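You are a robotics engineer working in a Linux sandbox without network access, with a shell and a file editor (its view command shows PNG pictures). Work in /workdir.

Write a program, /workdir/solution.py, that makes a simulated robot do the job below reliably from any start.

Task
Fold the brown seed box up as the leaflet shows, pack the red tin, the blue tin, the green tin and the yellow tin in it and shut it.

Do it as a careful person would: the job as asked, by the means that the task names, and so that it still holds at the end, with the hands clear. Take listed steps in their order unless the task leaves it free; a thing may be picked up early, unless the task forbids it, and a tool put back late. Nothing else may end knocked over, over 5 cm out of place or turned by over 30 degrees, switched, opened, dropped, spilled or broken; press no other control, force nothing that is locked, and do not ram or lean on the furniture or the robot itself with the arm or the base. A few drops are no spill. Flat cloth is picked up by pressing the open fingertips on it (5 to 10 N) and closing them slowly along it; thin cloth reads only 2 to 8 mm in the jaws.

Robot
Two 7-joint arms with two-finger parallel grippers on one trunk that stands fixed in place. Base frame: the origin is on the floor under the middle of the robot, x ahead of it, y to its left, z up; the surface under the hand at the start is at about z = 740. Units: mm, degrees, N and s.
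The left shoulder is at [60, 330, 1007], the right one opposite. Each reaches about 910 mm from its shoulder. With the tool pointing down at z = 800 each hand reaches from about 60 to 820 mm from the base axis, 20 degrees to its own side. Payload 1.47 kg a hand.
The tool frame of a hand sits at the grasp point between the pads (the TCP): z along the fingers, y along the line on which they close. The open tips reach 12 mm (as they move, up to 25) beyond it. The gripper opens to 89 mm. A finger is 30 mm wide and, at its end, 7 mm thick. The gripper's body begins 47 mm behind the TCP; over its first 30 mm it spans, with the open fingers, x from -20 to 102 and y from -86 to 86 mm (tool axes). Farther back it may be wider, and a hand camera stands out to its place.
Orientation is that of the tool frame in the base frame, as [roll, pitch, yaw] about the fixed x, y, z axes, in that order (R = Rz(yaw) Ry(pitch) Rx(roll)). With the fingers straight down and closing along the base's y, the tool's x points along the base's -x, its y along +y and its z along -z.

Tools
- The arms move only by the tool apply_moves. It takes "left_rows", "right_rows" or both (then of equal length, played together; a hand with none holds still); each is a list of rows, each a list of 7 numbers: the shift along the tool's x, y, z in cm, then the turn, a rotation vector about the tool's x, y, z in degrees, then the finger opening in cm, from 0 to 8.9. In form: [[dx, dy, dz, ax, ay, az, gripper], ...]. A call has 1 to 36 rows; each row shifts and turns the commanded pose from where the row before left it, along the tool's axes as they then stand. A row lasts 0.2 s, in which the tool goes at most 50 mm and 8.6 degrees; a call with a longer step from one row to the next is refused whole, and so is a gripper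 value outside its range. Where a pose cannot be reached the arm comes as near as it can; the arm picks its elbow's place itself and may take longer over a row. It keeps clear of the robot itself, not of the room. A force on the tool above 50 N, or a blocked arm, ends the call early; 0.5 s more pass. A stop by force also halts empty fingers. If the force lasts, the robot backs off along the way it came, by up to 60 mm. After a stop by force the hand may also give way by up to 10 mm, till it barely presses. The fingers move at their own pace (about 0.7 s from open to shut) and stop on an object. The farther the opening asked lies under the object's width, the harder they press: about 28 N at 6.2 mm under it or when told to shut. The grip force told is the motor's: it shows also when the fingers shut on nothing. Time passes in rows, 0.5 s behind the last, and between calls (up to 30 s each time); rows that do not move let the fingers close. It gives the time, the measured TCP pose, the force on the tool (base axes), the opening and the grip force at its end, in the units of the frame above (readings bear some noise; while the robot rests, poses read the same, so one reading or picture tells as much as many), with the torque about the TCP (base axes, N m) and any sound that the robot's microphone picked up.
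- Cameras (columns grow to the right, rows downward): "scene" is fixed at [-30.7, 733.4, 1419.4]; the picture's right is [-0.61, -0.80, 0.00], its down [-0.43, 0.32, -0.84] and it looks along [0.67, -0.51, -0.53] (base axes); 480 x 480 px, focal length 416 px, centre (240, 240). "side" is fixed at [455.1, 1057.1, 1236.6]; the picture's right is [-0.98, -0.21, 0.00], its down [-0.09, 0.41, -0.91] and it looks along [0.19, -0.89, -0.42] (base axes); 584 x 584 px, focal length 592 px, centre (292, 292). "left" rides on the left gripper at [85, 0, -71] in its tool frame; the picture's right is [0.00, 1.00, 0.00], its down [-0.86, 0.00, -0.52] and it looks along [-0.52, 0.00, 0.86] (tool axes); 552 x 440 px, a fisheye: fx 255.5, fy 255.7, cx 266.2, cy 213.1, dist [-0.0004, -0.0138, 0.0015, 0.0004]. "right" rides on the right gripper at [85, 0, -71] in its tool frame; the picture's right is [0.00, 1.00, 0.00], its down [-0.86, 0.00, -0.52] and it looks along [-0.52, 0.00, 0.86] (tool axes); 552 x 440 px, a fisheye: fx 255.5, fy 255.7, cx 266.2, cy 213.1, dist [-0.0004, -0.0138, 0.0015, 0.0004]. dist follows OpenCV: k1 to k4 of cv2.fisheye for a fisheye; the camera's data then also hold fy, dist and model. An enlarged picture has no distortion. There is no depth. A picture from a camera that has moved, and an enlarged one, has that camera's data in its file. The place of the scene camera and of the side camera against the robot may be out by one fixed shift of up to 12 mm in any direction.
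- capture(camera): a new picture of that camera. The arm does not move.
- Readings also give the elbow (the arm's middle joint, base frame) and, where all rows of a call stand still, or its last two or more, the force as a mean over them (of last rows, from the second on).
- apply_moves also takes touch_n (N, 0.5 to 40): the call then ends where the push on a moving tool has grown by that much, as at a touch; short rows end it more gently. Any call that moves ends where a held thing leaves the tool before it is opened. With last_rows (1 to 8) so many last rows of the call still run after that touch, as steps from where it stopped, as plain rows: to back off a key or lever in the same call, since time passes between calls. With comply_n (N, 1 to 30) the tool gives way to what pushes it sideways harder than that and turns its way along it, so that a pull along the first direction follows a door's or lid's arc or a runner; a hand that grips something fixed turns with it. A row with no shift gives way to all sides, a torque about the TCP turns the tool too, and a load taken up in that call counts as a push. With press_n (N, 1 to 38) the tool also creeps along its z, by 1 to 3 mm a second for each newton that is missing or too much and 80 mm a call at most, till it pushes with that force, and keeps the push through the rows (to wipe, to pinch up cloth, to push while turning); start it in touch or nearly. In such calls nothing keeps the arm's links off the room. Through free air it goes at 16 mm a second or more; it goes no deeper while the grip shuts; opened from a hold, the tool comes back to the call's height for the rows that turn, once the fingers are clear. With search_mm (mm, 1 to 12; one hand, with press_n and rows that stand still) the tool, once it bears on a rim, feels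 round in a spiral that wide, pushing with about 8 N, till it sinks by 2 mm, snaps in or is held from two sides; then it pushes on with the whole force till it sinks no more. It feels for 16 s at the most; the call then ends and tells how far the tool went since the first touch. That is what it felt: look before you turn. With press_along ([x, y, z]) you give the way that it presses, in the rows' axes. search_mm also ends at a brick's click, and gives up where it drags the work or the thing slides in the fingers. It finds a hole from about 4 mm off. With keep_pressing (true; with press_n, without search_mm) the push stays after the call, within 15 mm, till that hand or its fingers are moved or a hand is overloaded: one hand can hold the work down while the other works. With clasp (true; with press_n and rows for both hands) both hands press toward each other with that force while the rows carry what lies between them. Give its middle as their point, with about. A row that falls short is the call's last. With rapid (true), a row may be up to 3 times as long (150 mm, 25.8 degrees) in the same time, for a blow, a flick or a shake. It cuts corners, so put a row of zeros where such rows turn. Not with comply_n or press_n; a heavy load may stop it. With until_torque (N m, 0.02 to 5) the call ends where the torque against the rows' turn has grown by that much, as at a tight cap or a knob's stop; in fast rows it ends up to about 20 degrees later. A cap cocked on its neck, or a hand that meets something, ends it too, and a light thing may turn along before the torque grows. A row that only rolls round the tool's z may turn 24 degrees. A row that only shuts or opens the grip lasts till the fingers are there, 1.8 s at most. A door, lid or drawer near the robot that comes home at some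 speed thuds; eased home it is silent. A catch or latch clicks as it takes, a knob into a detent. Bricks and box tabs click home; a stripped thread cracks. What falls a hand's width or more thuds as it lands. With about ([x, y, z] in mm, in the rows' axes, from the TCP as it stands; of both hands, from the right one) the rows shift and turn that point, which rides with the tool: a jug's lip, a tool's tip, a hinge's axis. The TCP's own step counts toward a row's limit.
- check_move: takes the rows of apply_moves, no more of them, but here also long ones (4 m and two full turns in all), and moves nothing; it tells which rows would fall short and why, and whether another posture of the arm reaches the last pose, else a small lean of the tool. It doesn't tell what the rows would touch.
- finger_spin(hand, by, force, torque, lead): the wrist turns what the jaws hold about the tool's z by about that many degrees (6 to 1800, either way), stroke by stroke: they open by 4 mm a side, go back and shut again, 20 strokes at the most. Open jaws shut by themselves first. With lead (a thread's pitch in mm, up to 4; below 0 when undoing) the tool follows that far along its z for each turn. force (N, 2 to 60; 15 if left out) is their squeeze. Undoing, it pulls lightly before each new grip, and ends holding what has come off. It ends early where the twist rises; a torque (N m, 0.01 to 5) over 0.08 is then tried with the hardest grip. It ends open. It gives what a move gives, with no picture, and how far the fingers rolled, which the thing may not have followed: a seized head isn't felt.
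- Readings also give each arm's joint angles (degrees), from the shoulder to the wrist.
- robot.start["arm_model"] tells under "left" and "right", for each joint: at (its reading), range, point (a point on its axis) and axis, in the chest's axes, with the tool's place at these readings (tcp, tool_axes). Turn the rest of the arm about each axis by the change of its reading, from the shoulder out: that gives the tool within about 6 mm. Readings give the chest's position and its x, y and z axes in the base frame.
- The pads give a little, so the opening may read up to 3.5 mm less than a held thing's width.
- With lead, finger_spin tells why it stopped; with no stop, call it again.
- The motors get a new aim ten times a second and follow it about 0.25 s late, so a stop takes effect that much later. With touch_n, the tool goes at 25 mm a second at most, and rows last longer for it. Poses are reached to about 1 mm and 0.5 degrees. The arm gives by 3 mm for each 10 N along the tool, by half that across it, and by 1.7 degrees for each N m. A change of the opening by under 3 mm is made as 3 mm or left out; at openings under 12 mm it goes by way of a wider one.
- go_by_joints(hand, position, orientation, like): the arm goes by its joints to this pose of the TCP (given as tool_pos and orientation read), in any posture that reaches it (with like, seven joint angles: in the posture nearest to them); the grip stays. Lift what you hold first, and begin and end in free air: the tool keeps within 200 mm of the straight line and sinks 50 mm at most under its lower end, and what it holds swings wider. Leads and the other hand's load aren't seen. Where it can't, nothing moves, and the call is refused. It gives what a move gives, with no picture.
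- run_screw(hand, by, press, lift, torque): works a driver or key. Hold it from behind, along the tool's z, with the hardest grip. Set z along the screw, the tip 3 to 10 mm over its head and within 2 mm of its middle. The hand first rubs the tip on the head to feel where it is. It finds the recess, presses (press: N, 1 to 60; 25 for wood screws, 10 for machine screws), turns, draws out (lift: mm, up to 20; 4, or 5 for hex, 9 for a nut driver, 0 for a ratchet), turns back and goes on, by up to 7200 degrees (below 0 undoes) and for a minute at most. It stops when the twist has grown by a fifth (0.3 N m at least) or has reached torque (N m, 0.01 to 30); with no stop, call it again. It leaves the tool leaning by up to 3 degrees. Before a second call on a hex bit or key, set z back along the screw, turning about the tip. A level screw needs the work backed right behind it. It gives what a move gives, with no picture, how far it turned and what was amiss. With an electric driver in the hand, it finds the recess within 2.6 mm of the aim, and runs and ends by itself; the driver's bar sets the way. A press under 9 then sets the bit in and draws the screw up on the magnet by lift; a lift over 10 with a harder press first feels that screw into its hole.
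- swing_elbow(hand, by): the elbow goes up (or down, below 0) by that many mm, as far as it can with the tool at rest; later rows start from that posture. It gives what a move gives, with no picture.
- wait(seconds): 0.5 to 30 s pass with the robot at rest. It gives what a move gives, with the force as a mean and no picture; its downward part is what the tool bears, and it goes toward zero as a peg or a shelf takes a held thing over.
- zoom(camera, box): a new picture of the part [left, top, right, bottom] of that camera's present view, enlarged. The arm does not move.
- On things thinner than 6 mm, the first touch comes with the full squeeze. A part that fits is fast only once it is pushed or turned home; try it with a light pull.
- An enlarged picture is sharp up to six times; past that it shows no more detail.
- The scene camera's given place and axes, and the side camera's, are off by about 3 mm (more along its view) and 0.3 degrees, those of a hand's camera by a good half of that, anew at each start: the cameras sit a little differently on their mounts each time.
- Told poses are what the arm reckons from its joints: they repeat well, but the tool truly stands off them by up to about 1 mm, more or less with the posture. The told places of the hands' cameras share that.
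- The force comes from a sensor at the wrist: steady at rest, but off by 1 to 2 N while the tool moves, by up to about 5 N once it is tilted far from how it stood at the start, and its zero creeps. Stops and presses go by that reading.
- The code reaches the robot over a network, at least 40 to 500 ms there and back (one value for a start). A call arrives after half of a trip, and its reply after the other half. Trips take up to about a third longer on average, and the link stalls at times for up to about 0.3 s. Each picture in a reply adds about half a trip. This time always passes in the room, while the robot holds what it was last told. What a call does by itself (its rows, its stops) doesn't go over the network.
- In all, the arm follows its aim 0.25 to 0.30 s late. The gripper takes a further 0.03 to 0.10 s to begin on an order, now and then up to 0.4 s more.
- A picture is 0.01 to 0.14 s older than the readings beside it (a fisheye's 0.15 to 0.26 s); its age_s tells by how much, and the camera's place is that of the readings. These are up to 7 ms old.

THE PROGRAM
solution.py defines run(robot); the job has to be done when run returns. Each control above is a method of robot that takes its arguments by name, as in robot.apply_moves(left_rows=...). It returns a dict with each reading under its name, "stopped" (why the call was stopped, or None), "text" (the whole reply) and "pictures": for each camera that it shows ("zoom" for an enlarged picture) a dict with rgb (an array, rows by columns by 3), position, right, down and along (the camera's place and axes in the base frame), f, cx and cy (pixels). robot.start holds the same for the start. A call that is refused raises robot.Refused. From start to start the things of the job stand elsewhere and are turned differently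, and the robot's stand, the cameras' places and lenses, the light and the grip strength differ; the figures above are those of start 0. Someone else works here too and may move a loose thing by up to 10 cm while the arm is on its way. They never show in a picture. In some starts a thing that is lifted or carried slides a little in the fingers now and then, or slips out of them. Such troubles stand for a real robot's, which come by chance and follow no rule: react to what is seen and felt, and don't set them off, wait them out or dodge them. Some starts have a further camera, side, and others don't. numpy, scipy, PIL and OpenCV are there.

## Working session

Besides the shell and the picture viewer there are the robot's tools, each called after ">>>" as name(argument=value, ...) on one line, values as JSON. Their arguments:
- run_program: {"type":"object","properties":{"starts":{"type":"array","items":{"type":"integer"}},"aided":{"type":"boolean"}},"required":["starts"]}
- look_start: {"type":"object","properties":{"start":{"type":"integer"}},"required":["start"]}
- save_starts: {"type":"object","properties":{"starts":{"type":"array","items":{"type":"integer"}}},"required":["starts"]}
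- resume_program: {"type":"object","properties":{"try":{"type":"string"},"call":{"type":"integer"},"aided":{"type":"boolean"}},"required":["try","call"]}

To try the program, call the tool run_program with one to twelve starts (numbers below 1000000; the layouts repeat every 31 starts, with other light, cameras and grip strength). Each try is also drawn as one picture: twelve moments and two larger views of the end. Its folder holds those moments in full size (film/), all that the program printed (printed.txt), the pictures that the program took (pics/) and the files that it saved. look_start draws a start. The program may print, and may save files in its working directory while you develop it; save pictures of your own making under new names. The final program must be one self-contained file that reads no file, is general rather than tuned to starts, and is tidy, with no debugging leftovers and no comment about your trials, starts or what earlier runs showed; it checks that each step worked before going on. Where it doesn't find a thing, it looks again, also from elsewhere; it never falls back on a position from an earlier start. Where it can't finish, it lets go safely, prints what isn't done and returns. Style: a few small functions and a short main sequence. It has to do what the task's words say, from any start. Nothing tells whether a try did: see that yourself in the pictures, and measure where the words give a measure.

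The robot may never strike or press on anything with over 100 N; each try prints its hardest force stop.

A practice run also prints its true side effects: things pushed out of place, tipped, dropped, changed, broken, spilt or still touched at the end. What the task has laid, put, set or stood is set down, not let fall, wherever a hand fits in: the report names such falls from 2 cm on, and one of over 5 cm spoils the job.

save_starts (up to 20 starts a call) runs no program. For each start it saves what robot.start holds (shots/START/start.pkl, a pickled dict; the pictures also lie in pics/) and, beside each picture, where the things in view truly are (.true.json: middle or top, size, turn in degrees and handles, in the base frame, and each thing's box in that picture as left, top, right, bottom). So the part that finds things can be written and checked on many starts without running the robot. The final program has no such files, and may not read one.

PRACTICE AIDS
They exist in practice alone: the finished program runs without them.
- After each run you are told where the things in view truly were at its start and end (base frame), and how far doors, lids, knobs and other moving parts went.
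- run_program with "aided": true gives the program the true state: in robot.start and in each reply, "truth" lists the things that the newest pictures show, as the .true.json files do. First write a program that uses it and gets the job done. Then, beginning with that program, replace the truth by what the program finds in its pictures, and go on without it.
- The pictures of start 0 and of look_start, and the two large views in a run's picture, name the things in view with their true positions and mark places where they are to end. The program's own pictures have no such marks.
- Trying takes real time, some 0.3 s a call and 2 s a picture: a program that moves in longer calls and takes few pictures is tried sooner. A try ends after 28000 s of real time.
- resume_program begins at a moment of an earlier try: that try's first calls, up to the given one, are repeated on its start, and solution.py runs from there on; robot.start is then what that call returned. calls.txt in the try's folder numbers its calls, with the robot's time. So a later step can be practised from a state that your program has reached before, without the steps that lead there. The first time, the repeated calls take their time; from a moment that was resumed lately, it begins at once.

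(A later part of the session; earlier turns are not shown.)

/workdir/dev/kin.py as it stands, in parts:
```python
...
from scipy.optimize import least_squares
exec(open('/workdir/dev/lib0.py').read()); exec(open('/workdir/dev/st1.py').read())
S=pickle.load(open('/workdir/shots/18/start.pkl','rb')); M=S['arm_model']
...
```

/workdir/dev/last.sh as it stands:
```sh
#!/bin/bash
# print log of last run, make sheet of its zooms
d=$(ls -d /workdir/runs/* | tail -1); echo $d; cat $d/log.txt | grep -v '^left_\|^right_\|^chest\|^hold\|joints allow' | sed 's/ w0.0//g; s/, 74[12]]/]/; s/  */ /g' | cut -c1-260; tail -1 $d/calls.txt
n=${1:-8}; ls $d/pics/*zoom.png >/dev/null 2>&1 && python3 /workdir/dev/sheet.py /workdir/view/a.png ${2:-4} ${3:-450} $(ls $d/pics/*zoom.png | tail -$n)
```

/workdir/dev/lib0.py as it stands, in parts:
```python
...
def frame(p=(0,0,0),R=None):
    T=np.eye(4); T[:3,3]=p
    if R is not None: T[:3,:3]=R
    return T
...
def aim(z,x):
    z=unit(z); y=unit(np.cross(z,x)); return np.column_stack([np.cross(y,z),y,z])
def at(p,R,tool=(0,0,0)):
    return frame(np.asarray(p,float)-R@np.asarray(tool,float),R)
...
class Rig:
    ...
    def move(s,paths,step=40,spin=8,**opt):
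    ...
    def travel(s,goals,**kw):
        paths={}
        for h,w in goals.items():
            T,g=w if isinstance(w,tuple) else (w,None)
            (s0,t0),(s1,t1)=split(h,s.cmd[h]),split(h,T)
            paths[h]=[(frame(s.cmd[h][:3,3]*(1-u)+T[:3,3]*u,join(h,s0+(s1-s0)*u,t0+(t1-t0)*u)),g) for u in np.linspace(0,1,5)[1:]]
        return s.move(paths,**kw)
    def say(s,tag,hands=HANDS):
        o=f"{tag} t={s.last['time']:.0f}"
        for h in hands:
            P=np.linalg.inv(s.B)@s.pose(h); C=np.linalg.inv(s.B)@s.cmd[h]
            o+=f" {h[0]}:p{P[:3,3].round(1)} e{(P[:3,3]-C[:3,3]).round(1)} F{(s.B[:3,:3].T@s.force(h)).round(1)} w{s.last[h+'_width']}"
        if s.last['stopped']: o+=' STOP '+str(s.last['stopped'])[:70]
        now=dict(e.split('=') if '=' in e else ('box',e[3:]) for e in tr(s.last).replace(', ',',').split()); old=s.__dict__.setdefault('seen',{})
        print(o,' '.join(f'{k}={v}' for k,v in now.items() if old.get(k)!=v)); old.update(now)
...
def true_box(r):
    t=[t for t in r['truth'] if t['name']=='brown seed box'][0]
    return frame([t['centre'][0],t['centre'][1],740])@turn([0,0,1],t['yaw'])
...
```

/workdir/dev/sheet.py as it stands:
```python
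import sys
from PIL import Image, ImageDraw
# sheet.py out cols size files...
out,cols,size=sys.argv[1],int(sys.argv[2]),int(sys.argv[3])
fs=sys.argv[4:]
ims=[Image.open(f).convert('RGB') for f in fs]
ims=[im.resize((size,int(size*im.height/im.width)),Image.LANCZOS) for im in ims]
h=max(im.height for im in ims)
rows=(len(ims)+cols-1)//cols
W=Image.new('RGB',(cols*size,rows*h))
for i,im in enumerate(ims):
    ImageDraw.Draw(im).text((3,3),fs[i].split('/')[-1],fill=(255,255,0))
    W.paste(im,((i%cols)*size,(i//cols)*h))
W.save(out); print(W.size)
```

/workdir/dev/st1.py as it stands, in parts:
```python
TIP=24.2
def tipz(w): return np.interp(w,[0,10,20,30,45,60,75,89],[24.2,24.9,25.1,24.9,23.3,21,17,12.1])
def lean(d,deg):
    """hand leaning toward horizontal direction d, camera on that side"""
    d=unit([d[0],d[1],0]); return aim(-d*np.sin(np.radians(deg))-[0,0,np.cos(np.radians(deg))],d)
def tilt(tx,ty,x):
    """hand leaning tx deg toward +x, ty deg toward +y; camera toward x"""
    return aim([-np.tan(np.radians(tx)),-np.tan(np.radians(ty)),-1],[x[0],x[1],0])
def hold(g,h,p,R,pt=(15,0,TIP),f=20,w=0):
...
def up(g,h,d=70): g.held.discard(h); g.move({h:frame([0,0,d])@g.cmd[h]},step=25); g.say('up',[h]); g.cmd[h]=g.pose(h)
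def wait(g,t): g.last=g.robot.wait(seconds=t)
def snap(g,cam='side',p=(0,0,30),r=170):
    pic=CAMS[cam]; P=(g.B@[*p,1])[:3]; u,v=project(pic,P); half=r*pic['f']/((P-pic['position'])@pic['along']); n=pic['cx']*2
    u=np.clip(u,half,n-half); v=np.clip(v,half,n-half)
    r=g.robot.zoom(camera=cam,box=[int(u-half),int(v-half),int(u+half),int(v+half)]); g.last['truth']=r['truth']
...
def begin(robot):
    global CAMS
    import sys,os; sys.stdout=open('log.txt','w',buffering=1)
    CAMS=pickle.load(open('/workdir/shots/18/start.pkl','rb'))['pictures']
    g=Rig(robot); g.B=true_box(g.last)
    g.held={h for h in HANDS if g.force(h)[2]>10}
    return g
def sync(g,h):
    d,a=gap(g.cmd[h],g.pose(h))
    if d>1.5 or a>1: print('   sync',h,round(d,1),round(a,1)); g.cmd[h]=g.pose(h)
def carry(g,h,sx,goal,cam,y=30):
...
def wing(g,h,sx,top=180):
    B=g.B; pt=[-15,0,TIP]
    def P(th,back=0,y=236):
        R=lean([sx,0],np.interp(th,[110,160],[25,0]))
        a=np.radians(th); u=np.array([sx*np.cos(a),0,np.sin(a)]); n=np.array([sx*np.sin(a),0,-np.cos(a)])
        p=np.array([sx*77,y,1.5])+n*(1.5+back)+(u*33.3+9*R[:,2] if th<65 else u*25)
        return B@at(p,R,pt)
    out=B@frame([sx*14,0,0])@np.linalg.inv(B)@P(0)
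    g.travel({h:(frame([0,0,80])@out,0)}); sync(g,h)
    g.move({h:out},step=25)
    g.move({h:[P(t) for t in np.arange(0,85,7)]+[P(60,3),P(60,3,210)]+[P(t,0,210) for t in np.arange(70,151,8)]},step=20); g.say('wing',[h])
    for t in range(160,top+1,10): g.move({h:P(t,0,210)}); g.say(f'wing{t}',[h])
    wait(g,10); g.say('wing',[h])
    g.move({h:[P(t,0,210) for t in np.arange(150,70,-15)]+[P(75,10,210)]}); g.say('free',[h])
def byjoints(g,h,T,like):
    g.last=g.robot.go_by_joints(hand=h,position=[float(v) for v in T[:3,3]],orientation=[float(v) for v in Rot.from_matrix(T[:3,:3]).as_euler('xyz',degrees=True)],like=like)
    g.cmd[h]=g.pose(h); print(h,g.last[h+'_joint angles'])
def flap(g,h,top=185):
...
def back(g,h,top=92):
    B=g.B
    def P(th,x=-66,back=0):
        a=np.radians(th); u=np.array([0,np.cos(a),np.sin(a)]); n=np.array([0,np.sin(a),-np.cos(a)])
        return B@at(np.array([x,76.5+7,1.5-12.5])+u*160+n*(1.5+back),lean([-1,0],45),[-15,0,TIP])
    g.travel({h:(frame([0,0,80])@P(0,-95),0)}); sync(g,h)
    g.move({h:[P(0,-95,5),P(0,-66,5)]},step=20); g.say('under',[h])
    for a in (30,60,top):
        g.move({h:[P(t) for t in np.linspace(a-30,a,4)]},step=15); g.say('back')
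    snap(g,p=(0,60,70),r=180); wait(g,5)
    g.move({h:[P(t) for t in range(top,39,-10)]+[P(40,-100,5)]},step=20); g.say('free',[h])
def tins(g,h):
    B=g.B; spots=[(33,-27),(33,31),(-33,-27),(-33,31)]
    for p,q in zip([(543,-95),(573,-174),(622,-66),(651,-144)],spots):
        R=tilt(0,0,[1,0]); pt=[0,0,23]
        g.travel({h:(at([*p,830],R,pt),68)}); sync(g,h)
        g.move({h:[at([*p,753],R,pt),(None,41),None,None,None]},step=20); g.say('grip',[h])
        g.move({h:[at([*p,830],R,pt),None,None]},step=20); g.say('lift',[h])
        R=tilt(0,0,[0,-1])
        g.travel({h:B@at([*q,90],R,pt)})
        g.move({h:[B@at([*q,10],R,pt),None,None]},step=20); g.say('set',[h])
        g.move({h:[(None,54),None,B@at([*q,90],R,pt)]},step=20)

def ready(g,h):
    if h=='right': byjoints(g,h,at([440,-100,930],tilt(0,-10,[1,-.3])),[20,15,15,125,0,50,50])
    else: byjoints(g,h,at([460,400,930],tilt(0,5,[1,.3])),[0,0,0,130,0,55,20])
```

>>> resume_program(try="034_start18", call=163, aided=true)

```text
start 18: the program crashed; ended at 485 s after 48 calls; force stops 0; side effects: swap tin is still touched; picture: runs/035_start18/film.png
truly, at the start (base frame, mm): brown seed box middle [543.0, 171.0, 741.0], turned -94.0 degrees; tin middle [543.0, -95.0, 758.0], turned -81.0 degrees; brown seed box inside top [545.0, 171.0, 743.0], turned -94.0 degrees; tin middle [573.0, -174.0, 758.0], turned -72.0 degrees; tin middle [622.0, -66.0, 758.0], turned -63.0 degrees; tin middle [651.0, -144.0, 758.0], turned -54.0 degrees; tin board middle [597.0, -120.0, 745.0], turned -69.0 degrees; brown seed box wall top middle [420.0, 180.0, 741.0], turned to -0.0 degrees (shut 90.0, open 0.0); brown seed box front wall middle [445.0, 179.0, 741.0], turned to -0.0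 degrees (shut 90.0, open 0.0); brown seed box inner wall middle [396.0, 182.0, 741.0], turned to 0.0 degrees (shut 90.0, open 0.0); brown seed box left front ear middle [451.0, 281.0, 741.0], turned to -0.0 degrees (shut 90.0, open 0.0); brown seed box right front ear middle [435.0, 76.0, 741.0], turned to -0.0 degrees (shut 90.0, open 0.0); brown seed box left side middle [551.0, 274.0, 741.0], turned to 0.0 degrees (shut 90.0, open 0.0); brown seed box right side middle [535.0, 68.0, 741.0], turned to 0.0 degrees (shut 90.0, open 0.0); brown seed box back wall middle [641.0, 163.0, 741.0], turned to -0.0 degrees (shut 90.0, open 0.0); brown seed box left back ear middle [648.0, 266.0, 741.0], turned to 0.0 degrees (shut 90.0, open 0.0)
truly, at the end (base frame, mm): brown seed box middle [553.0, 178.0, 741.0], turned 89.0 degrees; tin middle [577.0, 168.0, 834.0], turned -82.0 degrees; brown seed box inside top [551.0, 178.0, 743.0], turned 89.0 degrees; tin middle [573.0, -174.0, 758.0], turned -72.0 degrees; tin middle [622.0, -66.0, 758.0], turned -63.0 degrees; tin middle [651.0, -144.0, 758.0], turned -54.0 degrees; brown seed box wall top middle [627.0, 177.0, 785.0], turned to 88.3 degrees (shut 90.0, open 0.0); brown seed box inner wall middle [623.0, 177.0, 764.0], turned to 90.7 degrees (shut 90.0, open 0.0); brown seed box front wall middle [630.0, 177.0, 763.0], turned to 89.3 degrees (shut 90.0, open 0.0); brown seed box left side middle [552.0, 96.0, 763.0], turned to 89.0 degrees (shut 90.0, open 0.0); brown seed box right side middle [554.0, 259.0, 763.0], turned to 89.5 degrees (shut 90.0, open 0.0); brown seed box left back ear middle [480.0, 121.0, 763.0], turned to 93.2 degrees (shut 90.0, open 0.0); brown seed box right back ear middle [481.0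, 236.0, 763.0], turned to 91.2 degrees (shut 90.0, open 0.0); brown seed box back wall middle [460.0, 179.0, 756.0], turned to 40.8 degrees (shut 90.0, open 0.0); brown seed box right lid wing middle [399.0, 253.0, 831.0], turned to 101.1 degrees (shut 90.0, open 0.0); brown seed box lid middle [390.0, 180.0, 817.0], turned to 0.3 degrees (shut 90.0, open 0.0)
truly, parts that move: brown seed box wall top turns from 90 (shut) to 0 (open) degrees: -0 at the start, -0 to 88.3 on the way, 88.3 at the end; brown seed box front wall turns from 90 (shut) to 0 (open) degrees: -0 at the start, -0 to 89.3 on the way, 89.3 at the end; brown seed box inner wall turns from 90 (shut) to 0 (open) degrees: 0 at the start, 0 to 90.7 on the way, 90.7 at the end; brown seed box left front ear turns from 90 (shut) to 0 (open) degrees: -0 at the start, -0 to -0 on the way, -0 at the end; brown seed box right front ear turns from 90 (shut) to 0 (open) degrees: -0 at the start, -0 to -0 on the way, -0 at the end; brown seed box left side turns from 90 (shut) to 0 (open) degrees: 0 at the start, 0 to 90.1 on the way, 89 at the end; brown seed box right side turns from 90 (shut) to 0 (open) degrees: 0 at the start, 0 to 90 on the way, 89.5 at the end; brown seed box back wall turns from 90 (shut) to 0 (open) degrees: -0 at the start, -0 to 85.5 on the way, 40.8 at the end
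Traceback (most recent call last):
  File "solution.py", line 269, in run
    tins(g,'right'); up(g,'right',60); ready(g,'right')
    ~~~~^^^^^^^^^^^
  File "solution.py", line 251, in tins
    g.travel({h:B@at([*q,90],R,pt)})
    ~~~~~~~~^^^^^^^^^^^^^^^^^^^^^^^^
  File "solution.py", line 76, in travel
    return s.move(paths,**kw)
           ~~~~~~^^^^^^^^^^^^
  File "solution.py", line 69, in move
    if d>15 or a>6: print(s.last['text']); raise RuntimeError(f'short {h} {d} {a}')
                                           ^^^^^^^^^^^^^^^^^^^^^^^^^^^^^^^^^^^^^^^^
RuntimeError: short right 41.690690599717854 0.2448776644952645
```

```bash
cd /workdir; dev/last.sh 2 2 500
```

```text
/workdir/runs/035_start18
up t=383 r:p[-149.1 236.9 177.1] e[-0.2 -0.8 0.2] F[ 0.2 0.2 -0.4] box=[555,178,742],89,0 LW=102 FL=103 RW=101 LBE=85 RBE=78 LS=90 RS=90 WT=88
right [26.6, -5.6, 0.8, 131.0, 11.9, 50.4, 36.5]
ear t=405 r:p[-60.6 50. 40.4] e[ 0.5 1. -1. ] F[3.1 0.6 0.3] LBE=172 LS=89
free t=407 r:p[-43.3 61.8 86.5] e[-1.3 0.6 -1.9] F[ 0.4 -0.1 -0.2] LBE=94
up t=409 l:p[ 3. 7.8 90.6] e[-1.3 1.1 -0.6] F[-0.6 0.2 -0.3] box=[555,178,742],89,0 LBE=93
ear t=427 l:p[60.4 48.8 41.6] e[-0.7 -0.2 0.2] F[-2.9 1.4 2. ] RBE=172
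free t=429 l:p[42.5 61.1 88.2] e[ 0.5 -0.1 -0.2] F[-0.2 0.1 0. ] RBE=92
up t=431 r:p[ -8.3 1.2 135.8] e[-0.6 -0.3 -1.8] F[ 0.2 0.2 -0.1] box=[554,177,742],89,0 RBE=91
right [26.8, -5.5, 0.7, 131.0, 11.7, 50.3, 36.7]
under t=450 r:p[-94. 244.7 -10.8] e[-0.3 1.2 0.2] F[ 0. 0. -0.4] 
back t=452 l:p[ -3.1 -10.2 30.5] e[ 0.2 -4.4 9.5] F[ 0.2 2.1 18.5] r:p[-94.1 223.9 74.1] e[-0.4 1.1 -0.1] F[-1.5 1.1 -1.2] LID=12
back t=454 l:p[ -3.1 -10.2 30.5] e[ 0.2 -4.4 9.5] F[ 0.2 1.6 17.7] r:p[-93.8 165.4 133.4] e[-0.1 0.6 0.1] F[-1. 1.3 -0.6] BW=50
back t=457 l:p[ -3.1 -10.2 30.5] e[ 0.2 -4.4 9.5] F[-0. 1.8 18. ] r:p[-94.2 79.3 154.9] e[-0.5 -0.1 -0.6] F[-0. 1.1 -0.2] BW=85
free t=466 r:p[-127.6 210.7 93.9] e[0.1 0.5 0.5] F[ 0.1 0.3 -0.7] box=[555,177,741],89,0 BW=41
up t=469 l:p[ -3.1 -6.3 150.9] e[ 0.3 -0.5 -0.1] F[-0.3 -0.2 -0.2] box=[553,178,741],89,0
left [5.2, -9.3, -16.9, 132.9, 2.7, 57.0, 3.6]
up t=473 r:p[-128.1 210.1 173. ] e[-0.4 -0.1 -0.4] F[-0.1 -0. -0.4] 
right [21.8, -5.6, 5.6, 131.1, 12.5, 50.5, 36.0]
grip t=480 r:p[-273.5 5.4 36.3] e[-0.4 0.2 0.3] F[0.2 0.1 0. ] w45.9 
lift t=482 r:p[-273.4 5. 113.3] e[-0.3 -0.2 0.3] F[ 0.2 0.6 -0.6] w45.9 
 >> ['right hand out of reach, approached as far as the arm can: row 7 (row 7: the arm is stretched; short by 3.0 mm and 0.0 degrees)']
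time: 484.8
right hand out of reach, approached as far as the arm can: row 7 (row 7: the arm is stretched; short by 3.0 mm and 0.0 degrees)
211 484.8 s apply_moves
(1000, 500)
```

View /workdir/view/a.png

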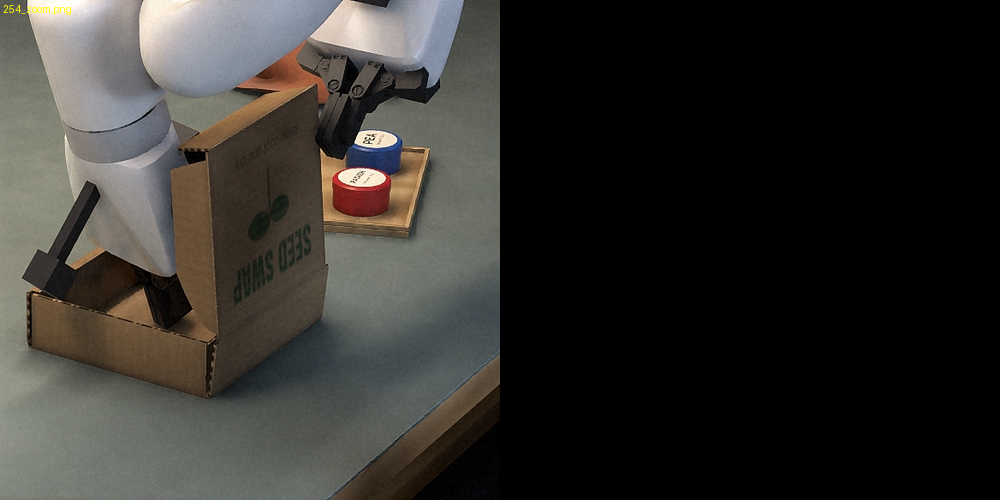

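```bash
cd /workdir; tail -7 runs/035_start18/calls.txt | tr '\n' ';'; python3 - <<'EOF'
s=open('dev/st1.py').read()
s=s.replace("R=tilt(0,0,[1,0]); pt=[0,0,23]","R=tilt(0,-28,[0,1]); pt=[0,0,20]").replace("R=tilt(0,0,[0,-1])\n","R=tilt(-28,0,[1,0])\n").replace("at([*p,753],R,pt)","at([*p,759],R,pt)").replace("B@at([*q,10],R,pt)","B@at([*q,16],R,pt)")
s+='''
def shut(g,h,hh):
    B=g.B; R=tilt(-20,0,[1,0])
    def P(bw,lid,r=125,back=0):
        a,b=np.radians(bw),np.radians(bw+lid); u=np.array([0,np.cos(b),np.sin(b)]); n=np.array([0,np.sin(b),-np.cos(b)])
        p=np.array([0,76.5+7,1.5])+43.1*np.array([0,np.cos(a),np.sin(a)])+n*(1.5+back)+(u*144.5-[0,0,22] if bw+lid<90 else u*r)
        return B@at(p,R,[-15,0,TIP])
    return P
'''
open('dev/st1.py','w').write(s)
EOF
cat > dev/e1.py <<'EOF'
def run(robot):
    g=begin(robot); h='right'
    tins(g,'right'); up(g,'right',90)
    snap(g,p=(0,60,70),r=180); g.say('packed'); g.B=B=true_box(g.last)
    P=shut(g,h,'left')
    g.travel({h:(frame([0,0,80])@P(35,0,back=10),0)}); sync(g,h)
    g.move({h:P(35,0,back=10)})
    R=lean([1,0],35)
    g.travel({'left':(B@at([70,-78,90],R,[15,0,TIP]),0)}); sync(g,'left')
    for z in (47,43,41): g.move({'left':[B@at([70,-78,z],R,[15,0,TIP]),None]},step=15); g.say('anvil',['left'])
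    g.held.add('left')
    g.move({h:[P(t,0) for t in range(40,91,10)]},step=15); g.say('upright'); snap(g,p=(0,30,70),r=150)
    for t in range(10,71,10):
        g.move({h:P(90,t)},step=10); g.say(f'lid{t}',[h])
        if t in(40,60,70): snap(g,p=(0,0,50),r=130)
EOF
cat dev/lib0.py dev/st1.py dev/e1.py > solution.py
```

```text
205 471.0 s go_by_joints;206 472.7 s apply_moves;207 475.3 s go_by_joints;208 477.1 s apply_moves;209 480.3 s apply_moves;210 482.4 s apply_moves;211 484.8 s apply_moves;
```

>>> resume_program(try="035_start18", call=207, aided=true)

```text
start 18: the program ran to its end; ended at 572 s after 44 calls; force stops 0; side effects: swap box roll is still touched; swap box lid is still touched; picture: runs/036_start18/film.png
truly, at the start (base frame, mm): brown seed box middle [543.0, 171.0, 741.0], turned -94.0 degrees; tin middle [543.0, -95.0, 758.0], turned -81.0 degrees; brown seed box inside top [545.0, 171.0, 743.0], turned -94.0 degrees; tin middle [573.0, -174.0, 758.0], turned -72.0 degrees; tin middle [622.0, -66.0, 758.0], turned -63.0 degrees; tin middle [651.0, -144.0, 758.0], turned -54.0 degrees; tin board middle [597.0, -120.0, 745.0], turned -69.0 degrees; brown seed box wall top middle [420.0, 180.0, 741.0], turned to -0.0 degrees (shut 90.0, open 0.0); brown seed box front wall middle [445.0, 179.0, 741.0], turned to -0.0 degrees (shut 90.0, open 0.0); brown seed box inner wall middle [396.0, 182.0, 741.0], turned to 0.0 degrees (shut 90.0, open 0.0); brown seed box left front ear middle [451.0, 281.0, 741.0], turned to -0.0 degrees (shut 90.0, open 0.0); brown seed box right front ear middle [435.0, 76.0, 741.0], turned to -0.0 degrees (shut 90.0, open 0.0); brown seed box left side middle [551.0, 274.0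, 741.0], turned to 0.0 degrees (shut 90.0, open 0.0); brown seed box right side middle [535.0, 68.0, 741.0], turned to 0.0 degrees (shut 90.0, open 0.0); brown seed box back wall middle [641.0, 163.0, 741.0], turned to -0.0 degrees (shut 90.0, open 0.0); brown seed box left back ear middle [648.0, 266.0, 741.0], turned to 0.0 degrees (shut 90.0, open 0.0)
truly, at the end (base frame, mm): brown seed box middle [555.0, 177.0, 741.0], turned 89.0 degrees; tin middle [589.0, 210.0, 755.0], turned -78.0 degrees; brown seed box inside top [553.0, 177.0, 743.0], turned 89.0 degrees; tin middle [525.0, 212.0, 755.0], turned -73.0 degrees; tin middle [588.0, 145.0, 755.0], turned -62.0 degrees; brown seed box lid flap middle [615.0, 176.0, 817.0], turned to 103.3 degrees (shut 90.0, open 0.0); brown seed box lid middle [546.0, 177.0, 810.0], turned to 69.0 degrees (shut 90.0, open 0.0); brown seed box wall top middle [629.0, 176.0, 785.0], turned to 88.3 degrees (shut 90.0, open 0.0); brown seed box right lid wing middle [555.0, 251.0, 796.0], turned to 101.1 degrees (shut 90.0, open 0.0); brown seed box front wall middle [632.0, 176.0, 763.0], turned to 89.3 degrees (shut 90.0, open 0.0); brown seed box inner wall middle [625.0, 176.0, 764.0], turned to 90.7 degrees (shut 90.0, open 0.0); brown seed box right side middle [556.0, 259.0, 763.0], turned to 89.5 degrees (shut 90.0, open 0.0); brown seed box left lid wing middle [553.0, 103.0, 796.0], turned to 102.0 degrees (shut 90.0, open 0.0); brown seed box left side middle [554.0, 95.0, 763.0], turned to 89.0 degrees (shut 90.0, open 0.0); brown seed box back wall middle [479.0, 178.0, 763.0], turned to 90.6 degrees (shut 90.0, open 0.0); brown seed box right back ear middle [483.0, 235.0, 763.0], turned to 90.1 degrees (shut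 90.0, open 0.0)
truly, parts that move: brown seed box wall top turns from 90 (shut) to 0 (open) degrees: -0 at the start, -0 to 88.3 on the way, 88.3 at the end; brown seed box front wall turns from 90 (shut) to 0 (open) degrees: -0 at the start, -0 to 89.3 on the way, 89.3 at the end; brown seed box inner wall turns from 90 (shut) to 0 (open) degrees: 0 at the start, 0 to 90.7 on the way, 90.7 at the end; brown seed box left front ear turns from 90 (shut) to 0 (open) degrees: -0 at the start, -0 to -0 on the way, -0 at the end; brown seed box right front ear turns from 90 (shut) to 0 (open) degrees: -0 at the start, -0 to -0 on the way, -0 at the end; brown seed box left side turns from 90 (shut) to 0 (open) degrees: 0 at the start, 0 to 90.1 on the way, 89 at the end; brown seed box right side turns from 90 (shut) to 0 (open) degrees: 0 at the start, 0 to 90 on the way, 89.5 at the end; brown seed box back wall turns from 90 (shut) to 0 (open) degrees: -0 at the start, -0 to 90.6 on the way, 90.6 at the end
```

```bash
cd /workdir; dev/last.sh 5 3 480
```

```text
/workdir/runs/036_start18
grip t=483 r:p[-282.5 4.9 36.4] e[-0. -0.2 -0.3] F[ 0.3 0. -0.3] w46.2 box=[553,178,741],89,0 RW=101 LS=89 RBE=91 LBE=93 RS=90 FL=103 LW=102 BW=41
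lift t=485 r:p[-283.2 4.9 107.8] e[-0.7 -0.2 0.1] F[-0.1 0.2 -1.1] w46.2 
set t=489 r:p[ 22.7 -28.2 33.1] e[-0.9 -1.2 -0.6] F[ 0.2 -0.4 0.7] w46.2 IW=91 WT=88 FW=89
grip t=498 r:p[-361.1 -26. 36.3] e[-0.1 0.3 -0.4] F[-0. 0.1 -0.3] w46.9 box=[555,177,741],89,0 BW=40
lift t=500 r:p[-361.6 -26. 107.6] e[-0.6 0.3 -0.1] F[ 0. -0.1 -0.8] w46.9 
set t=506 r:p[23.4 29.9 32.7] e[-0.2 -1.1 -1. ] F[ 0.5 -0.2 0.8] w46.9 
grip t=515 r:p[-252.2 -73.9 35.5] e[-0.1 -0.5 -1.2] F[ 0.4 0.3 -0.4] w46.2 RBE=88
lift t=517 r:p[-252.9 -73.6 106.6] e[-0.7 -0.2 -1.1] F[ 0.3 -0.2 -0.8] w46.2 
set t=522 r:p[-42.9 -27.3 31.9] e[-0.5 -0.3 -1.8] F[ 0.2 0. -0.7] w46.2 
grip t=532 r:p[-329.4 -104.2 36.4] e[ 0.2 -0.4 -0.3] F[ 0.4 0.2 -0.3] w46.9 
lift t=534 r:p[-330.6 -103.9 107. ] e[-1. -0.1 -0.7] F[ 0.4 0. -0.8] w46.9 
set t=540 r:p[-43.2 29.9 32.3] e[-0.8 -1.1 -1.4] F[-0.1 -0.1 0. ] w46.9 
up t=544 r:p[-42.9 30.1 195.6] e[-0.5 -0.9 -2.1] F[ 0.3 0.1 -0.7] w54.4 LBE=84
packed t=544 l:p[220.3 96.9 189.7] e[ 0.2 -0.1 -0.2] F[ 0. -0.2 0. ] r:p[-42.9 30.1 195.6] e[0. 0. 0.] F[ 0.3 0.1 -0.7] w54.4 
 sync right 2.2 0.3
anvil t=553 l:p[ 72. -77.2 74.5] e[ 0.4 0.8 -0.9] F[-0.2 -0.1 -0.4] FL=109 BW=39
anvil t=554 l:p[ 72. -78. 74.1] e[0.4 0. 2.7] F[0.1 1.5 4.5] 
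anvil t=556 l:p[ 71.9 -78.6 73.6] e[ 0.3 -0.6 4.2] F[0.3 1.5 5.9] 
upright t=560 l:p[ 71.9 -78.9 73.6] e[ 0.3 -0.9 4.2] F[0.2 0.6 5.4] r:p[ 6.1 83.8 197.3] e[ 0.3 -1.2 -0.2] F[ 0.3 0.6 -0.6] box=[555,177,742],89,0 FL=104 LID=7 RBE=89 BW=87
lid10 t=562 r:p[ 7. 62.9 195. ] e[ 1.2 -0.3 -0.8] F[ 0.2 1. -0.2] LID=11 RBE=90 BW=91
lid20 t=563 r:p[ 6.3 41.8 189.2] e[ 0.5 -0.3 -1.2] F[-0.3 1.2 -0.4] box=[555,177,742],89,1 LID=20
lid30 t=565 r:p[ 6.6 22.1 180.7] e[ 0.8 -0.2 -0.8] F[ 0.3 1. -0.2] LID=29
lid40 t=566 r:p[ 6.9 4.4 169.1] e[ 1.1 0.1 -0.1] F[-0.5 1.3 -0.1] box=[555,177,742],89,0 LID=39
lid50 t=568 r:p[ 6.9 -11.2 153.2] e[ 1.1 0.1 -0.8] F[0.3 1. 0.1] FL=103 LID=49
lid60 t=570 r:p[ 6.7 -24.1 136.3] e[ 0.9 -0.1 0. ] F[0.3 0.7 0.1] box=[555,177,741],89,0 LID=59
lid70 t=572 r:p[ 7.5 -33. 116.1] e[ 1.7 0.5 -0.5] F[-0.3 0.7 0.3] LID=69
251 571.9 s zoom
(1440, 960)
```

View /workdir/view/a.png

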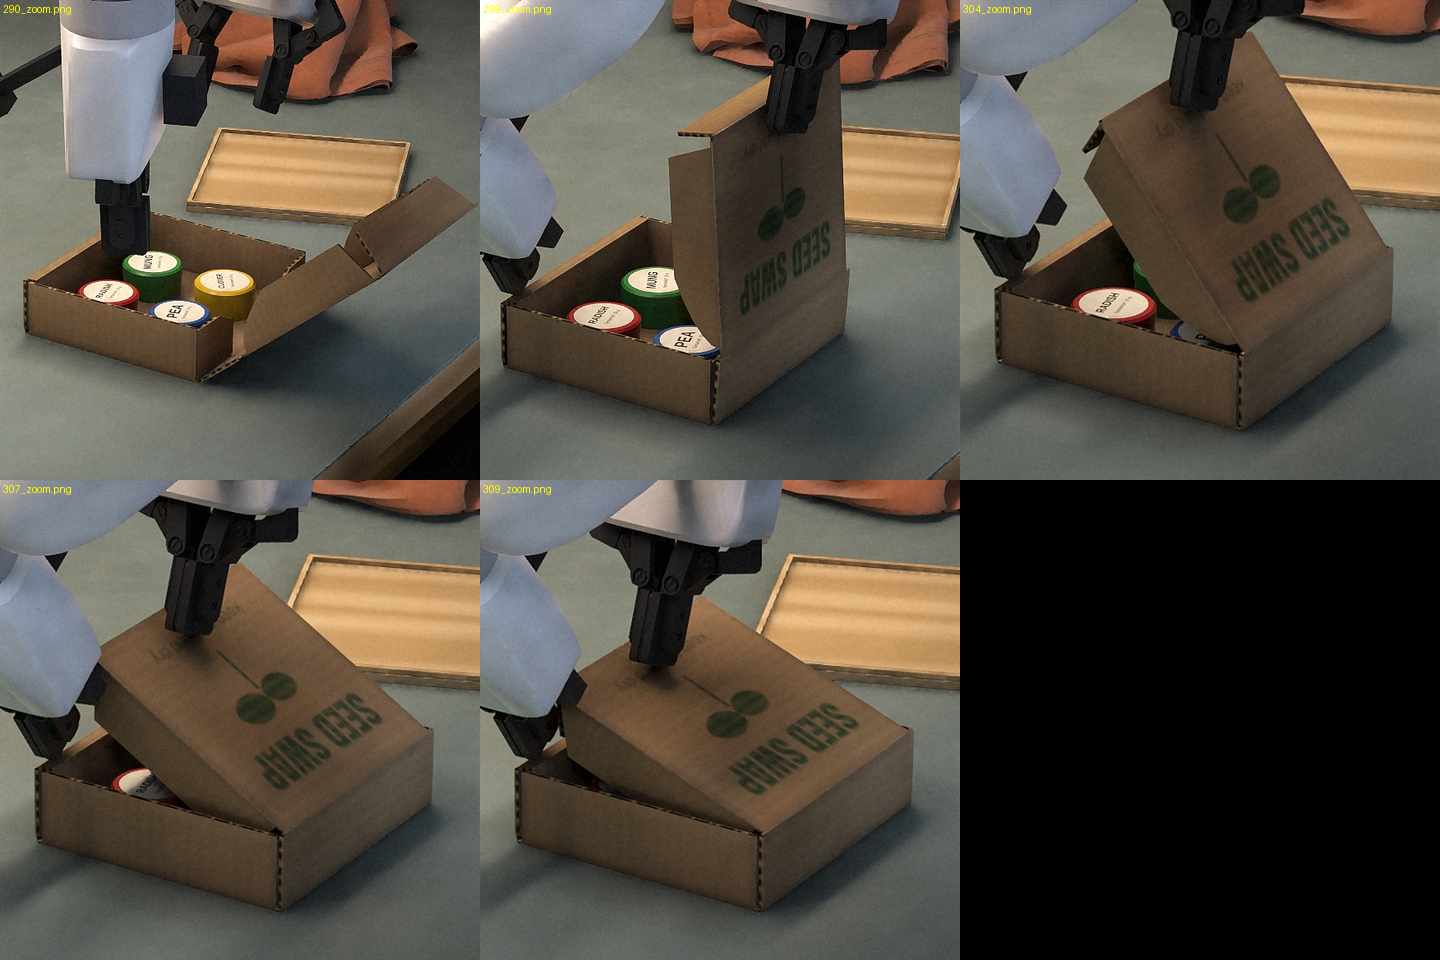

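```bash
cd /workdir; cat > dev/e1.py <<'EOF'
def run(robot):
    g=begin(robot); h='right'; B=g.B
    P=shut(g,h,'left')
    g.move({'left':frame([10,120,60])@g.cmd['left']},step=20)
    for t in (74,78,82,86,88,90,91,92):
        g.move({h:[P(90,t),None]},step=5); g.say(f'lid{t}',[h])
        if t in(78,90): snap(g,p=(0,0,50),r=130)
    wait(g,10); g.say('held',[h])
    for t in (88,84,78,70): g.move({h:[P(90,t),None]},step=5); g.say(f'lid{t}',[h])
    g.move({h:frame([0,-100,100])@g.cmd[h]}); snap(g,p=(0,0,50),r=130); g.say('off',[h])
    wait(g,30); snap(g,p=(0,0,50),r=130); g.say('later',[h])
EOF
cat dev/lib0.py dev/st1.py dev/e1.py > solution.py
```

```text
(no output)
```

>>> resume_program(try="036_start18", call=251, aided=true)

```text
start 18: the program ran to its end; ended at 637 s after 20 calls; force stops 0; side effects: none; picture: runs/037_start18/film.png
truly, at the start (base frame, mm): brown seed box middle [543.0, 171.0, 741.0], turned -94.0 degrees; tin middle [543.0, -95.0, 758.0], turned -81.0 degrees; brown seed box inside top [545.0, 171.0, 743.0], turned -94.0 degrees; tin middle [573.0, -174.0, 758.0], turned -72.0 degrees; tin middle [622.0, -66.0, 758.0], turned -63.0 degrees; tin middle [651.0, -144.0, 758.0], turned -54.0 degrees; tin board middle [597.0, -120.0, 745.0], turned -69.0 degrees; brown seed box wall top middle [420.0, 180.0, 741.0], turned to -0.0 degrees (shut 90.0, open 0.0); brown seed box front wall middle [445.0, 179.0, 741.0], turned to -0.0 degrees (shut 90.0, open 0.0); brown seed box inner wall middle [396.0, 182.0, 741.0], turned to 0.0 degrees (shut 90.0, open 0.0); brown seed box left front ear middle [451.0, 281.0, 741.0], turned to -0.0 degrees (shut 90.0, open 0.0); brown seed box right front ear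 middle [435.0, 76.0, 741.0], turned to -0.0 degrees (shut 90.0, open 0.0); brown seed box left side middle [551.0, 274.0, 741.0], turned to 0.0 degrees (shut 90.0, open 0.0); brown seed box right side middle [535.0, 68.0, 741.0], turned to 0.0 degrees (shut 90.0, open 0.0); brown seed box back wall middle [641.0, 163.0, 741.0], turned to -0.0 degrees (shut 90.0, open 0.0); brown seed box left back ear middle [648.0, 266.0, 741.0], turned to 0.0 degrees (shut 90.0, open 0.0)
truly, at the end (base frame, mm): brown seed box middle [555.0, 177.0, 741.0], turned 89.0 degrees; tin middle [589.0, 210.0, 755.0], turned -78.0 degrees; brown seed box inside top [554.0, 177.0, 743.0], turned 89.0 degrees; tin middle [525.0, 212.0, 755.0], turned -73.0 degrees; tin middle [588.0, 145.0, 755.0], turned -62.0 degrees; tin middle [523.0, 145.0, 755.0], turned -56.0 degrees; brown seed box lid flap middle [506.0, 178.0, 904.0], turned to 103.0 degrees (shut 90.0, open 0.0); brown seed box left lid wing middle [486.0, 104.0, 842.0], turned to 101.9 degrees (shut 90.0, open 0.0); brown seed box right side middle [556.0, 259.0, 763.0], turned to 89.5 degrees (shut 90.0, open 0.0); brown seed box lid middle [471.0, 178.0, 844.0], turned to 54.8 degrees (shut 90.0, open 0.0); brown seed box right lid wing middle [488.0, 252.0, 842.0], turned to 101.1 degrees (shut 90.0, open 0.0); brown seed box left side middle [554.0, 95.0, 763.0], turned to 89.3 degrees (shut 90.0, open 0.0); brown seed box wall top middle [629.0, 176.0, 785.0], turned to 88.3 degrees (shut 90.0, open 0.0); brown seed box inner wall middle [625.0, 176.0, 764.0], turned to 90.7 degrees (shut 90.0, open 0.0); brown seed box front wall middle [632.0, 176.0, 763.0], turned to 89.3 degrees (shut 90.0, open 0.0); brown seed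 box left back ear middle [481.0, 121.0, 763.0], turned to 88.5 degrees (shut 90.0, open 0.0)
truly, parts that move: brown seed box wall top turns from 90 (shut) to 0 (open) degrees: -0 at the start, -0 to 88.3 on the way, 88.3 at the end; brown seed box front wall turns from 90 (shut) to 0 (open) degrees: -0 at the start, -0 to 89.3 on the way, 89.3 at the end; brown seed box inner wall turns from 90 (shut) to 0 (open) degrees: 0 at the start, 0 to 90.7 on the way, 90.7 at the end; brown seed box left front ear turns from 90 (shut) to 0 (open) degrees: -0 at the start, -0 to -0 on the way, -0 at the end; brown seed box right front ear turns from 90 (shut) to 0 (open) degrees: -0 at the start, -0 to -0 on the way, -0 at the end; brown seed box left side turns from 90 (shut) to 0 (open) degrees: 0 at the start, 0 to 89.3 on the way, 89.3 at the end; brown seed box right side turns from 90 (shut) to 0 (open) degrees: 0 at the start, 0 to 89.5 on the way, 89.5 at the end; brown seed box back wall turns from 90 (shut) to 0 (open) degrees: -0 at the start, -0 to 90.6 on the way, 84.8 at the end
```

```bash
cd /workdir; dev/last.sh 4 4 400
```

```text
/workdir/runs/037_start18
lid74 t=576 r:p[ 5.7 -36.5 108.5] e[-0.1 -0.3 0.1] F[-0. 0.7 0.3] box=[555,177,741],89,0 FL=103 LID=73 WT=88 IW=91 FW=89 RW=101 LW=102 RS=90 LS=89 BW=91
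lid78 t=577 r:p[ 6.1 -38.6 99.6] e[ 0.3 -0.1 -0.3] F[-0.3 0.3 0.3] LID=77
lid82 t=579 r:p[ 5.7 -40.6 91.5] e[-0.1 -0.5 0.1] F[ 0.2 -0.2 0.5] LID=81
lid86 t=581 r:p[ 5.7 -41.2 82.6] e[-0.1 -0.1 -0.1] F[ 0.2 -0.3 0.4] LID=85
lid88 t=582 r:p[ 5.8 -41.5 78. ] e[ 0. -0.1 -0.3] F[-0. 0.1 0.3] LID=87
lid90 t=583 r:p[ 5.5 -41.8 74. ] e[-0.3 -0.3 0. ] F[-0.1 -0. 0.4] LID=89
lid91 t=585 r:p[ 5.7 -41.9 71.8] e[-0.1 -0.4 0. ] F[-0. 0.1 0.5] LID=90
lid92 t=586 r:p[ 5.8 -41.7 69.4] e[ 0. -0.2 -0.2] F[0.3 0.2 0.5] LID=92
held t=597 r:p[ 5.8 -41.7 69.3] e[ 0. -0.2 -0.3] F[0.3 0.3 0.3] 
lid88 t=598 r:p[ 5.5 -41.3 77.4] e[-0.3 0.1 -0.9] F[0.1 0.5 0. ] LID=88 BW=90
lid84 t=600 r:p[ 5.7 -41.3 86.8] e[-0.1 -0.6 -0.2] F[ 0.3 0.4 -0.1] LID=86 BW=88
lid78 t=602 r:p[ 6.1 -38.6 99.6] e[ 0.3 -0.1 -0.3] F[ 0.4 0.3 -0.2] LID=82 BW=86
lid70 t=603 r:p[ 6.4 -33.8 116.4] e[ 0.6 -0.3 -0.2] F[0.2 0.1 0. ] LID=76 BW=85
off t=605 r:p[-94.1 -34.5 216.2] e[ 0.1 0.6 -0.4] F[ 0.1 0.1 -0.1] LID=55 LBE=88
later t=636 r:p[-94.1 -34.7 215.6] e[ 0.1 0.4 -1. ] F[ 0.1 0.1 -0.4] 
271 636.8 s zoom
(1600, 400)
```

View /workdir/view/a.png

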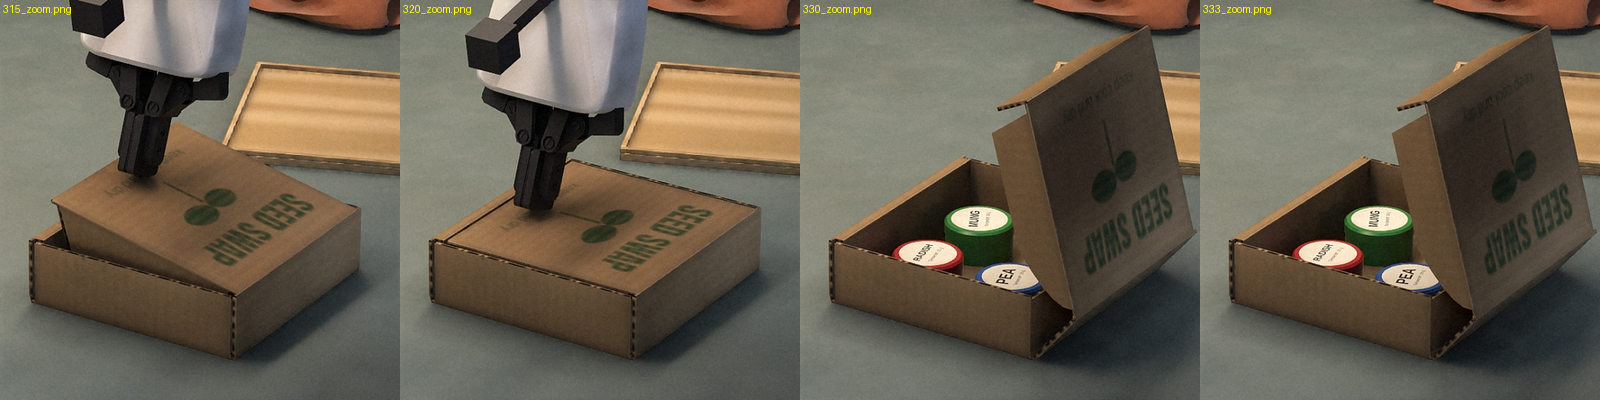

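```bash
cd /workdir
python3 - <<'EOF'
s=open('dev/st1.py').read()
a=s.index("    g.move({h:[P(t) for t in np.arange(0,85,7)]+[P(60,3),P(60,3,210)]"); b=s.index("def byjoints")
s=s[:a]+"""    g.move({h:[P(t) for t in np.arange(0,64,7)]+[P(30,2),P(30,2,190)]+[P(t,0,190) for t in np.linspace(40,top,8)]+[None]},step=20); g.say('wing',[h])
    g.move({h:[P(t,0,190) for t in (80,66)]+[P(66,20,190)]}); g.say('free',[h])
"""+s[b:]
s=s.replace("spots=[(33,-27),(33,31),(-33,-27),(-33,31)]","spots=[(34,-25),(34,28),(-34,-25),(-34,28)]").replace("R=tilt(0,-28,[0,1])","R=tilt(-20,0,[1,0])").replace("R=tilt(-28,0,[1,0])\n","R=tilt(0,20,[0,-1])\n").replace("[*p,759]","[*p,761]").replace("[*q,16]","[*q,18]")
s+='''
def vee(g,sx,bw,lid,x,s=112,w=33,back=0):
    """x: place of the finger that bears on the wing"""
    a,b,c=np.radians([bw,bw+lid,max(bw+lid,130)]); u=np.array([0,np.cos(b),np.sin(b)]); n=np.array([0,np.sin(b),-np.cos(b)])
    R=aim(-np.array([sx,np.sin(c),-np.cos(c)]),[0,np.cos(c),np.sin(c)])
    p=np.array([sx*(x-w*.354),76.5,1.5])+43.1*np.array([0,np.cos(a),np.sin(a)])+u*s+n*(1.5-w*.354+back+15*np.sin(c-b))
    return (g.B@at(p,R,[0,0,tipz(w)]),w)
'''
open('dev/st1.py','w').write(s)
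EOF
cat > dev/e1.py <<'EOF'
def run(robot):
    g=begin(robot); h='right'
    carry(g,'left',1,(535,170,90),[0,-1])
    g.travel({'left':g.B@at([135,236,90],lean([1,0],25),[0,0,TIP])})
    ready(g,'right')
    hold(g,'right',[5,180],lean([-1,0],25))
    wing(g,'left',1,95); up(g,'left',50); up(g,'right',60)
    g.travel({'right':g.B@at([-135,236,70],lean([-1,0],25),[0,0,TIP])})
    hold(g,'left',[-5,180],lean([.6,-.8],25))
    wing(g,'right',-1,95); up(g,'right',50)
    flap(g,'right',175); up(g,'right',40)
    g.travel({'right':g.B@at([-140,240,80],lean([-1,0],45),[0,0,TIP])})
    up(g,'left',80); g.B=true_box(g.last)
    hold(g,'left',[0,-10],lean([1,-.3],20))
    back(g,'right'); up(g,'left',130); ready(g,'left')
    up(g,'right',80); ready(g,'right'); g.B=true_box(g.last)
    tins(g,'right'); up(g,'right',60); ready(g,'right')
    snap(g,p=(0,60,70),r=180); g.say('packed'); g.B=B=true_box(g.last)
    P=shut(g,h,'left')
    g.travel({h:(frame([0,0,80])@P(35,0,back=10),0)}); sync(g,h)
    g.move({h:P(35,0,back=10)})
    R=lean([1,0],35)
    g.travel({'left':(B@at([50,-78,90],R,[15,0,TIP]),0)}); sync(g,'left')
    for z in (47,40): g.move({'left':[B@at([50,-78,z],R,[15,0,TIP]),None]},step=15)
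    g.held.add('left')
    g.move({h:[P(t,0) for t in range(40,91,10)]+[P(90,t) for t in (10,20,30,35)]},step=15); g.say('creased'); wait(g,10)
    g.move({h:[P(90,t) for t in (20,10,0)]+[P(t,0) for t in (80,70,60)]},step=15); g.say('free',[h]); snap(g,p=(0,30,70),r=150)
    up(g,'left',130); ready(g,'left'); up(g,h,70); g.move({h:frame([0,-200,0])@g.cmd[h]}); ready(g,h)
EOF
sed -i 's/P(0,-95)/P(0,-112)/; s/P(0,-95,5),P(0,-66,5)/P(0,-112,12),P(0,-66,12)/; s/P(40,-100,5)\]/P(36,-66,8),P(36,-125,8)]/' dev/st1.py
cat dev/lib0.py dev/st1.py dev/e1.py > solution.py
```

```text
(no output)
```

>>> resume_program(try="031_start18", call=114, aided=true)

```text
start 18: the program ran to its end; ended at 516 s after 104 calls; force stops 0; side effects: none; picture: runs/038_start18/film.png
truly, at the start (base frame, mm): brown seed box middle [543.0, 171.0, 741.0], turned -94.0 degrees; tin middle [543.0, -95.0, 758.0], turned -81.0 degrees; brown seed box inside top [545.0, 171.0, 743.0], turned -94.0 degrees; tin middle [573.0, -174.0, 758.0], turned -72.0 degrees; tin middle [622.0, -66.0, 758.0], turned -63.0 degrees; tin middle [651.0, -144.0, 758.0], turned -54.0 degrees; tin board middle [597.0, -120.0, 745.0], turned -69.0 degrees; brown seed box wall top middle [420.0, 180.0, 741.0], turned to -0.0 degrees (shut 90.0, open 0.0); brown seed box front wall middle [445.0, 179.0, 741.0], turned to -0.0 degrees (shut 90.0, open 0.0); brown seed box inner wall middle [396.0, 182.0, 741.0], turned to 0.0 degrees (shut 90.0, open 0.0); brown seed box left front ear middle [451.0, 281.0, 741.0], turned to -0.0 degrees (shut 90.0, open 0.0); brown seed box right front ear middle [435.0, 76.0, 741.0], turned to -0.0 degrees (shut 90.0, open 0.0); brown seed box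 left side middle [551.0, 274.0, 741.0], turned to 0.0 degrees (shut 90.0, open 0.0); brown seed box right side middle [535.0, 68.0, 741.0], turned to 0.0 degrees (shut 90.0, open 0.0); brown seed box back wall middle [641.0, 163.0, 741.0], turned to -0.0 degrees (shut 90.0, open 0.0); brown seed box left back ear middle [648.0, 266.0, 741.0], turned to 0.0 degrees (shut 90.0, open 0.0)
truly, at the end (base frame, mm): brown seed box middle [533.0, 169.0, 741.0], turned 88.0 degrees; tin middle [560.0, 203.0, 755.0], turned -83.0 degrees; brown seed box inside top [531.0, 169.0, 743.0], turned 88.0 degrees; tin middle [506.0, 204.0, 755.0], turned -75.0 degrees; tin middle [557.0, 133.0, 755.0], turned -65.0 degrees; tin middle [504.0, 135.0, 755.0], turned -56.0 degrees; brown seed box right lid wing middle [380.0, 262.0, 813.0], turned to 44.8 degrees (shut 90.0, open 0.0); brown seed box left lid wing middle [372.0, 82.0, 811.0], turned to 30.3 degrees (shut 90.0, open 0.0); brown seed box right side middle [535.0, 251.0, 763.0], turned to 89.0 degrees (shut 90.0, open 0.0); brown seed box right back ear middle [457.0, 229.0, 763.0], turned to 78.4 degrees (shut 90.0, open 0.0); tin board middle [597.0, -120.0, 745.0], turned -69.0 degrees; brown seed box lid flap middle [342.0, 174.0, 867.0], turned to 103.0 degrees (shut 90.0, open 0.0); brown seed box left side middle [531.0, 88.0, 763.0], turned to 90.1 degrees (shut 90.0, open 0.0); brown seed box left back ear middle [456.0, 114.0, 763.0], turned to 84.6 degrees (shut 90.0, open 0.0); brown seed box lid middle [370.0, 174.0, 803.0], turned to 45.4 degrees (shut 90.0, open 0.0); brown seed box right front ear middle [608.0, 222.0, 763.0], turned to 89.5 degrees (shut 90.0, open 0.0)
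truly, parts that move: brown seed box wall top turns from 90 (shut) to 0 (open) degrees: -0 at the start, -0 to 88.3 on the way, 88.3 at the end; brown seed box front wall turns from 90 (shut) to 0 (open) degrees: -0 at the start, -0 to 89.3 on the way, 89.3 at the end; brown seed box inner wall turns from 90 (shut) to 0 (open) degrees: 0 at the start, 0 to 90.7 on the way, 90.7 at the end; brown seed box left front ear turns from 90 (shut) to 0 (open) degrees: -0 at the start, -0 to -0 on the way, -0 at the end; brown seed box right front ear turns from 90 (shut) to 0 (open) degrees: -0 at the start, -0 to 89.5 on the way, 89.5 at the end; brown seed box left side turns from 90 (shut) to 0 (open) degrees: 0 at the start, 0 to 90.1 on the way, 90.1 at the end; brown seed box right side turns from 90 (shut) to 0 (open) degrees: 0 at the start, 0 to 90 on the way, 89 at the end; brown seed box back wall turns from 90 (shut) to 0 (open) degrees: -0 at the start, -1 to 23.6 on the way, 6.9 at the end
```

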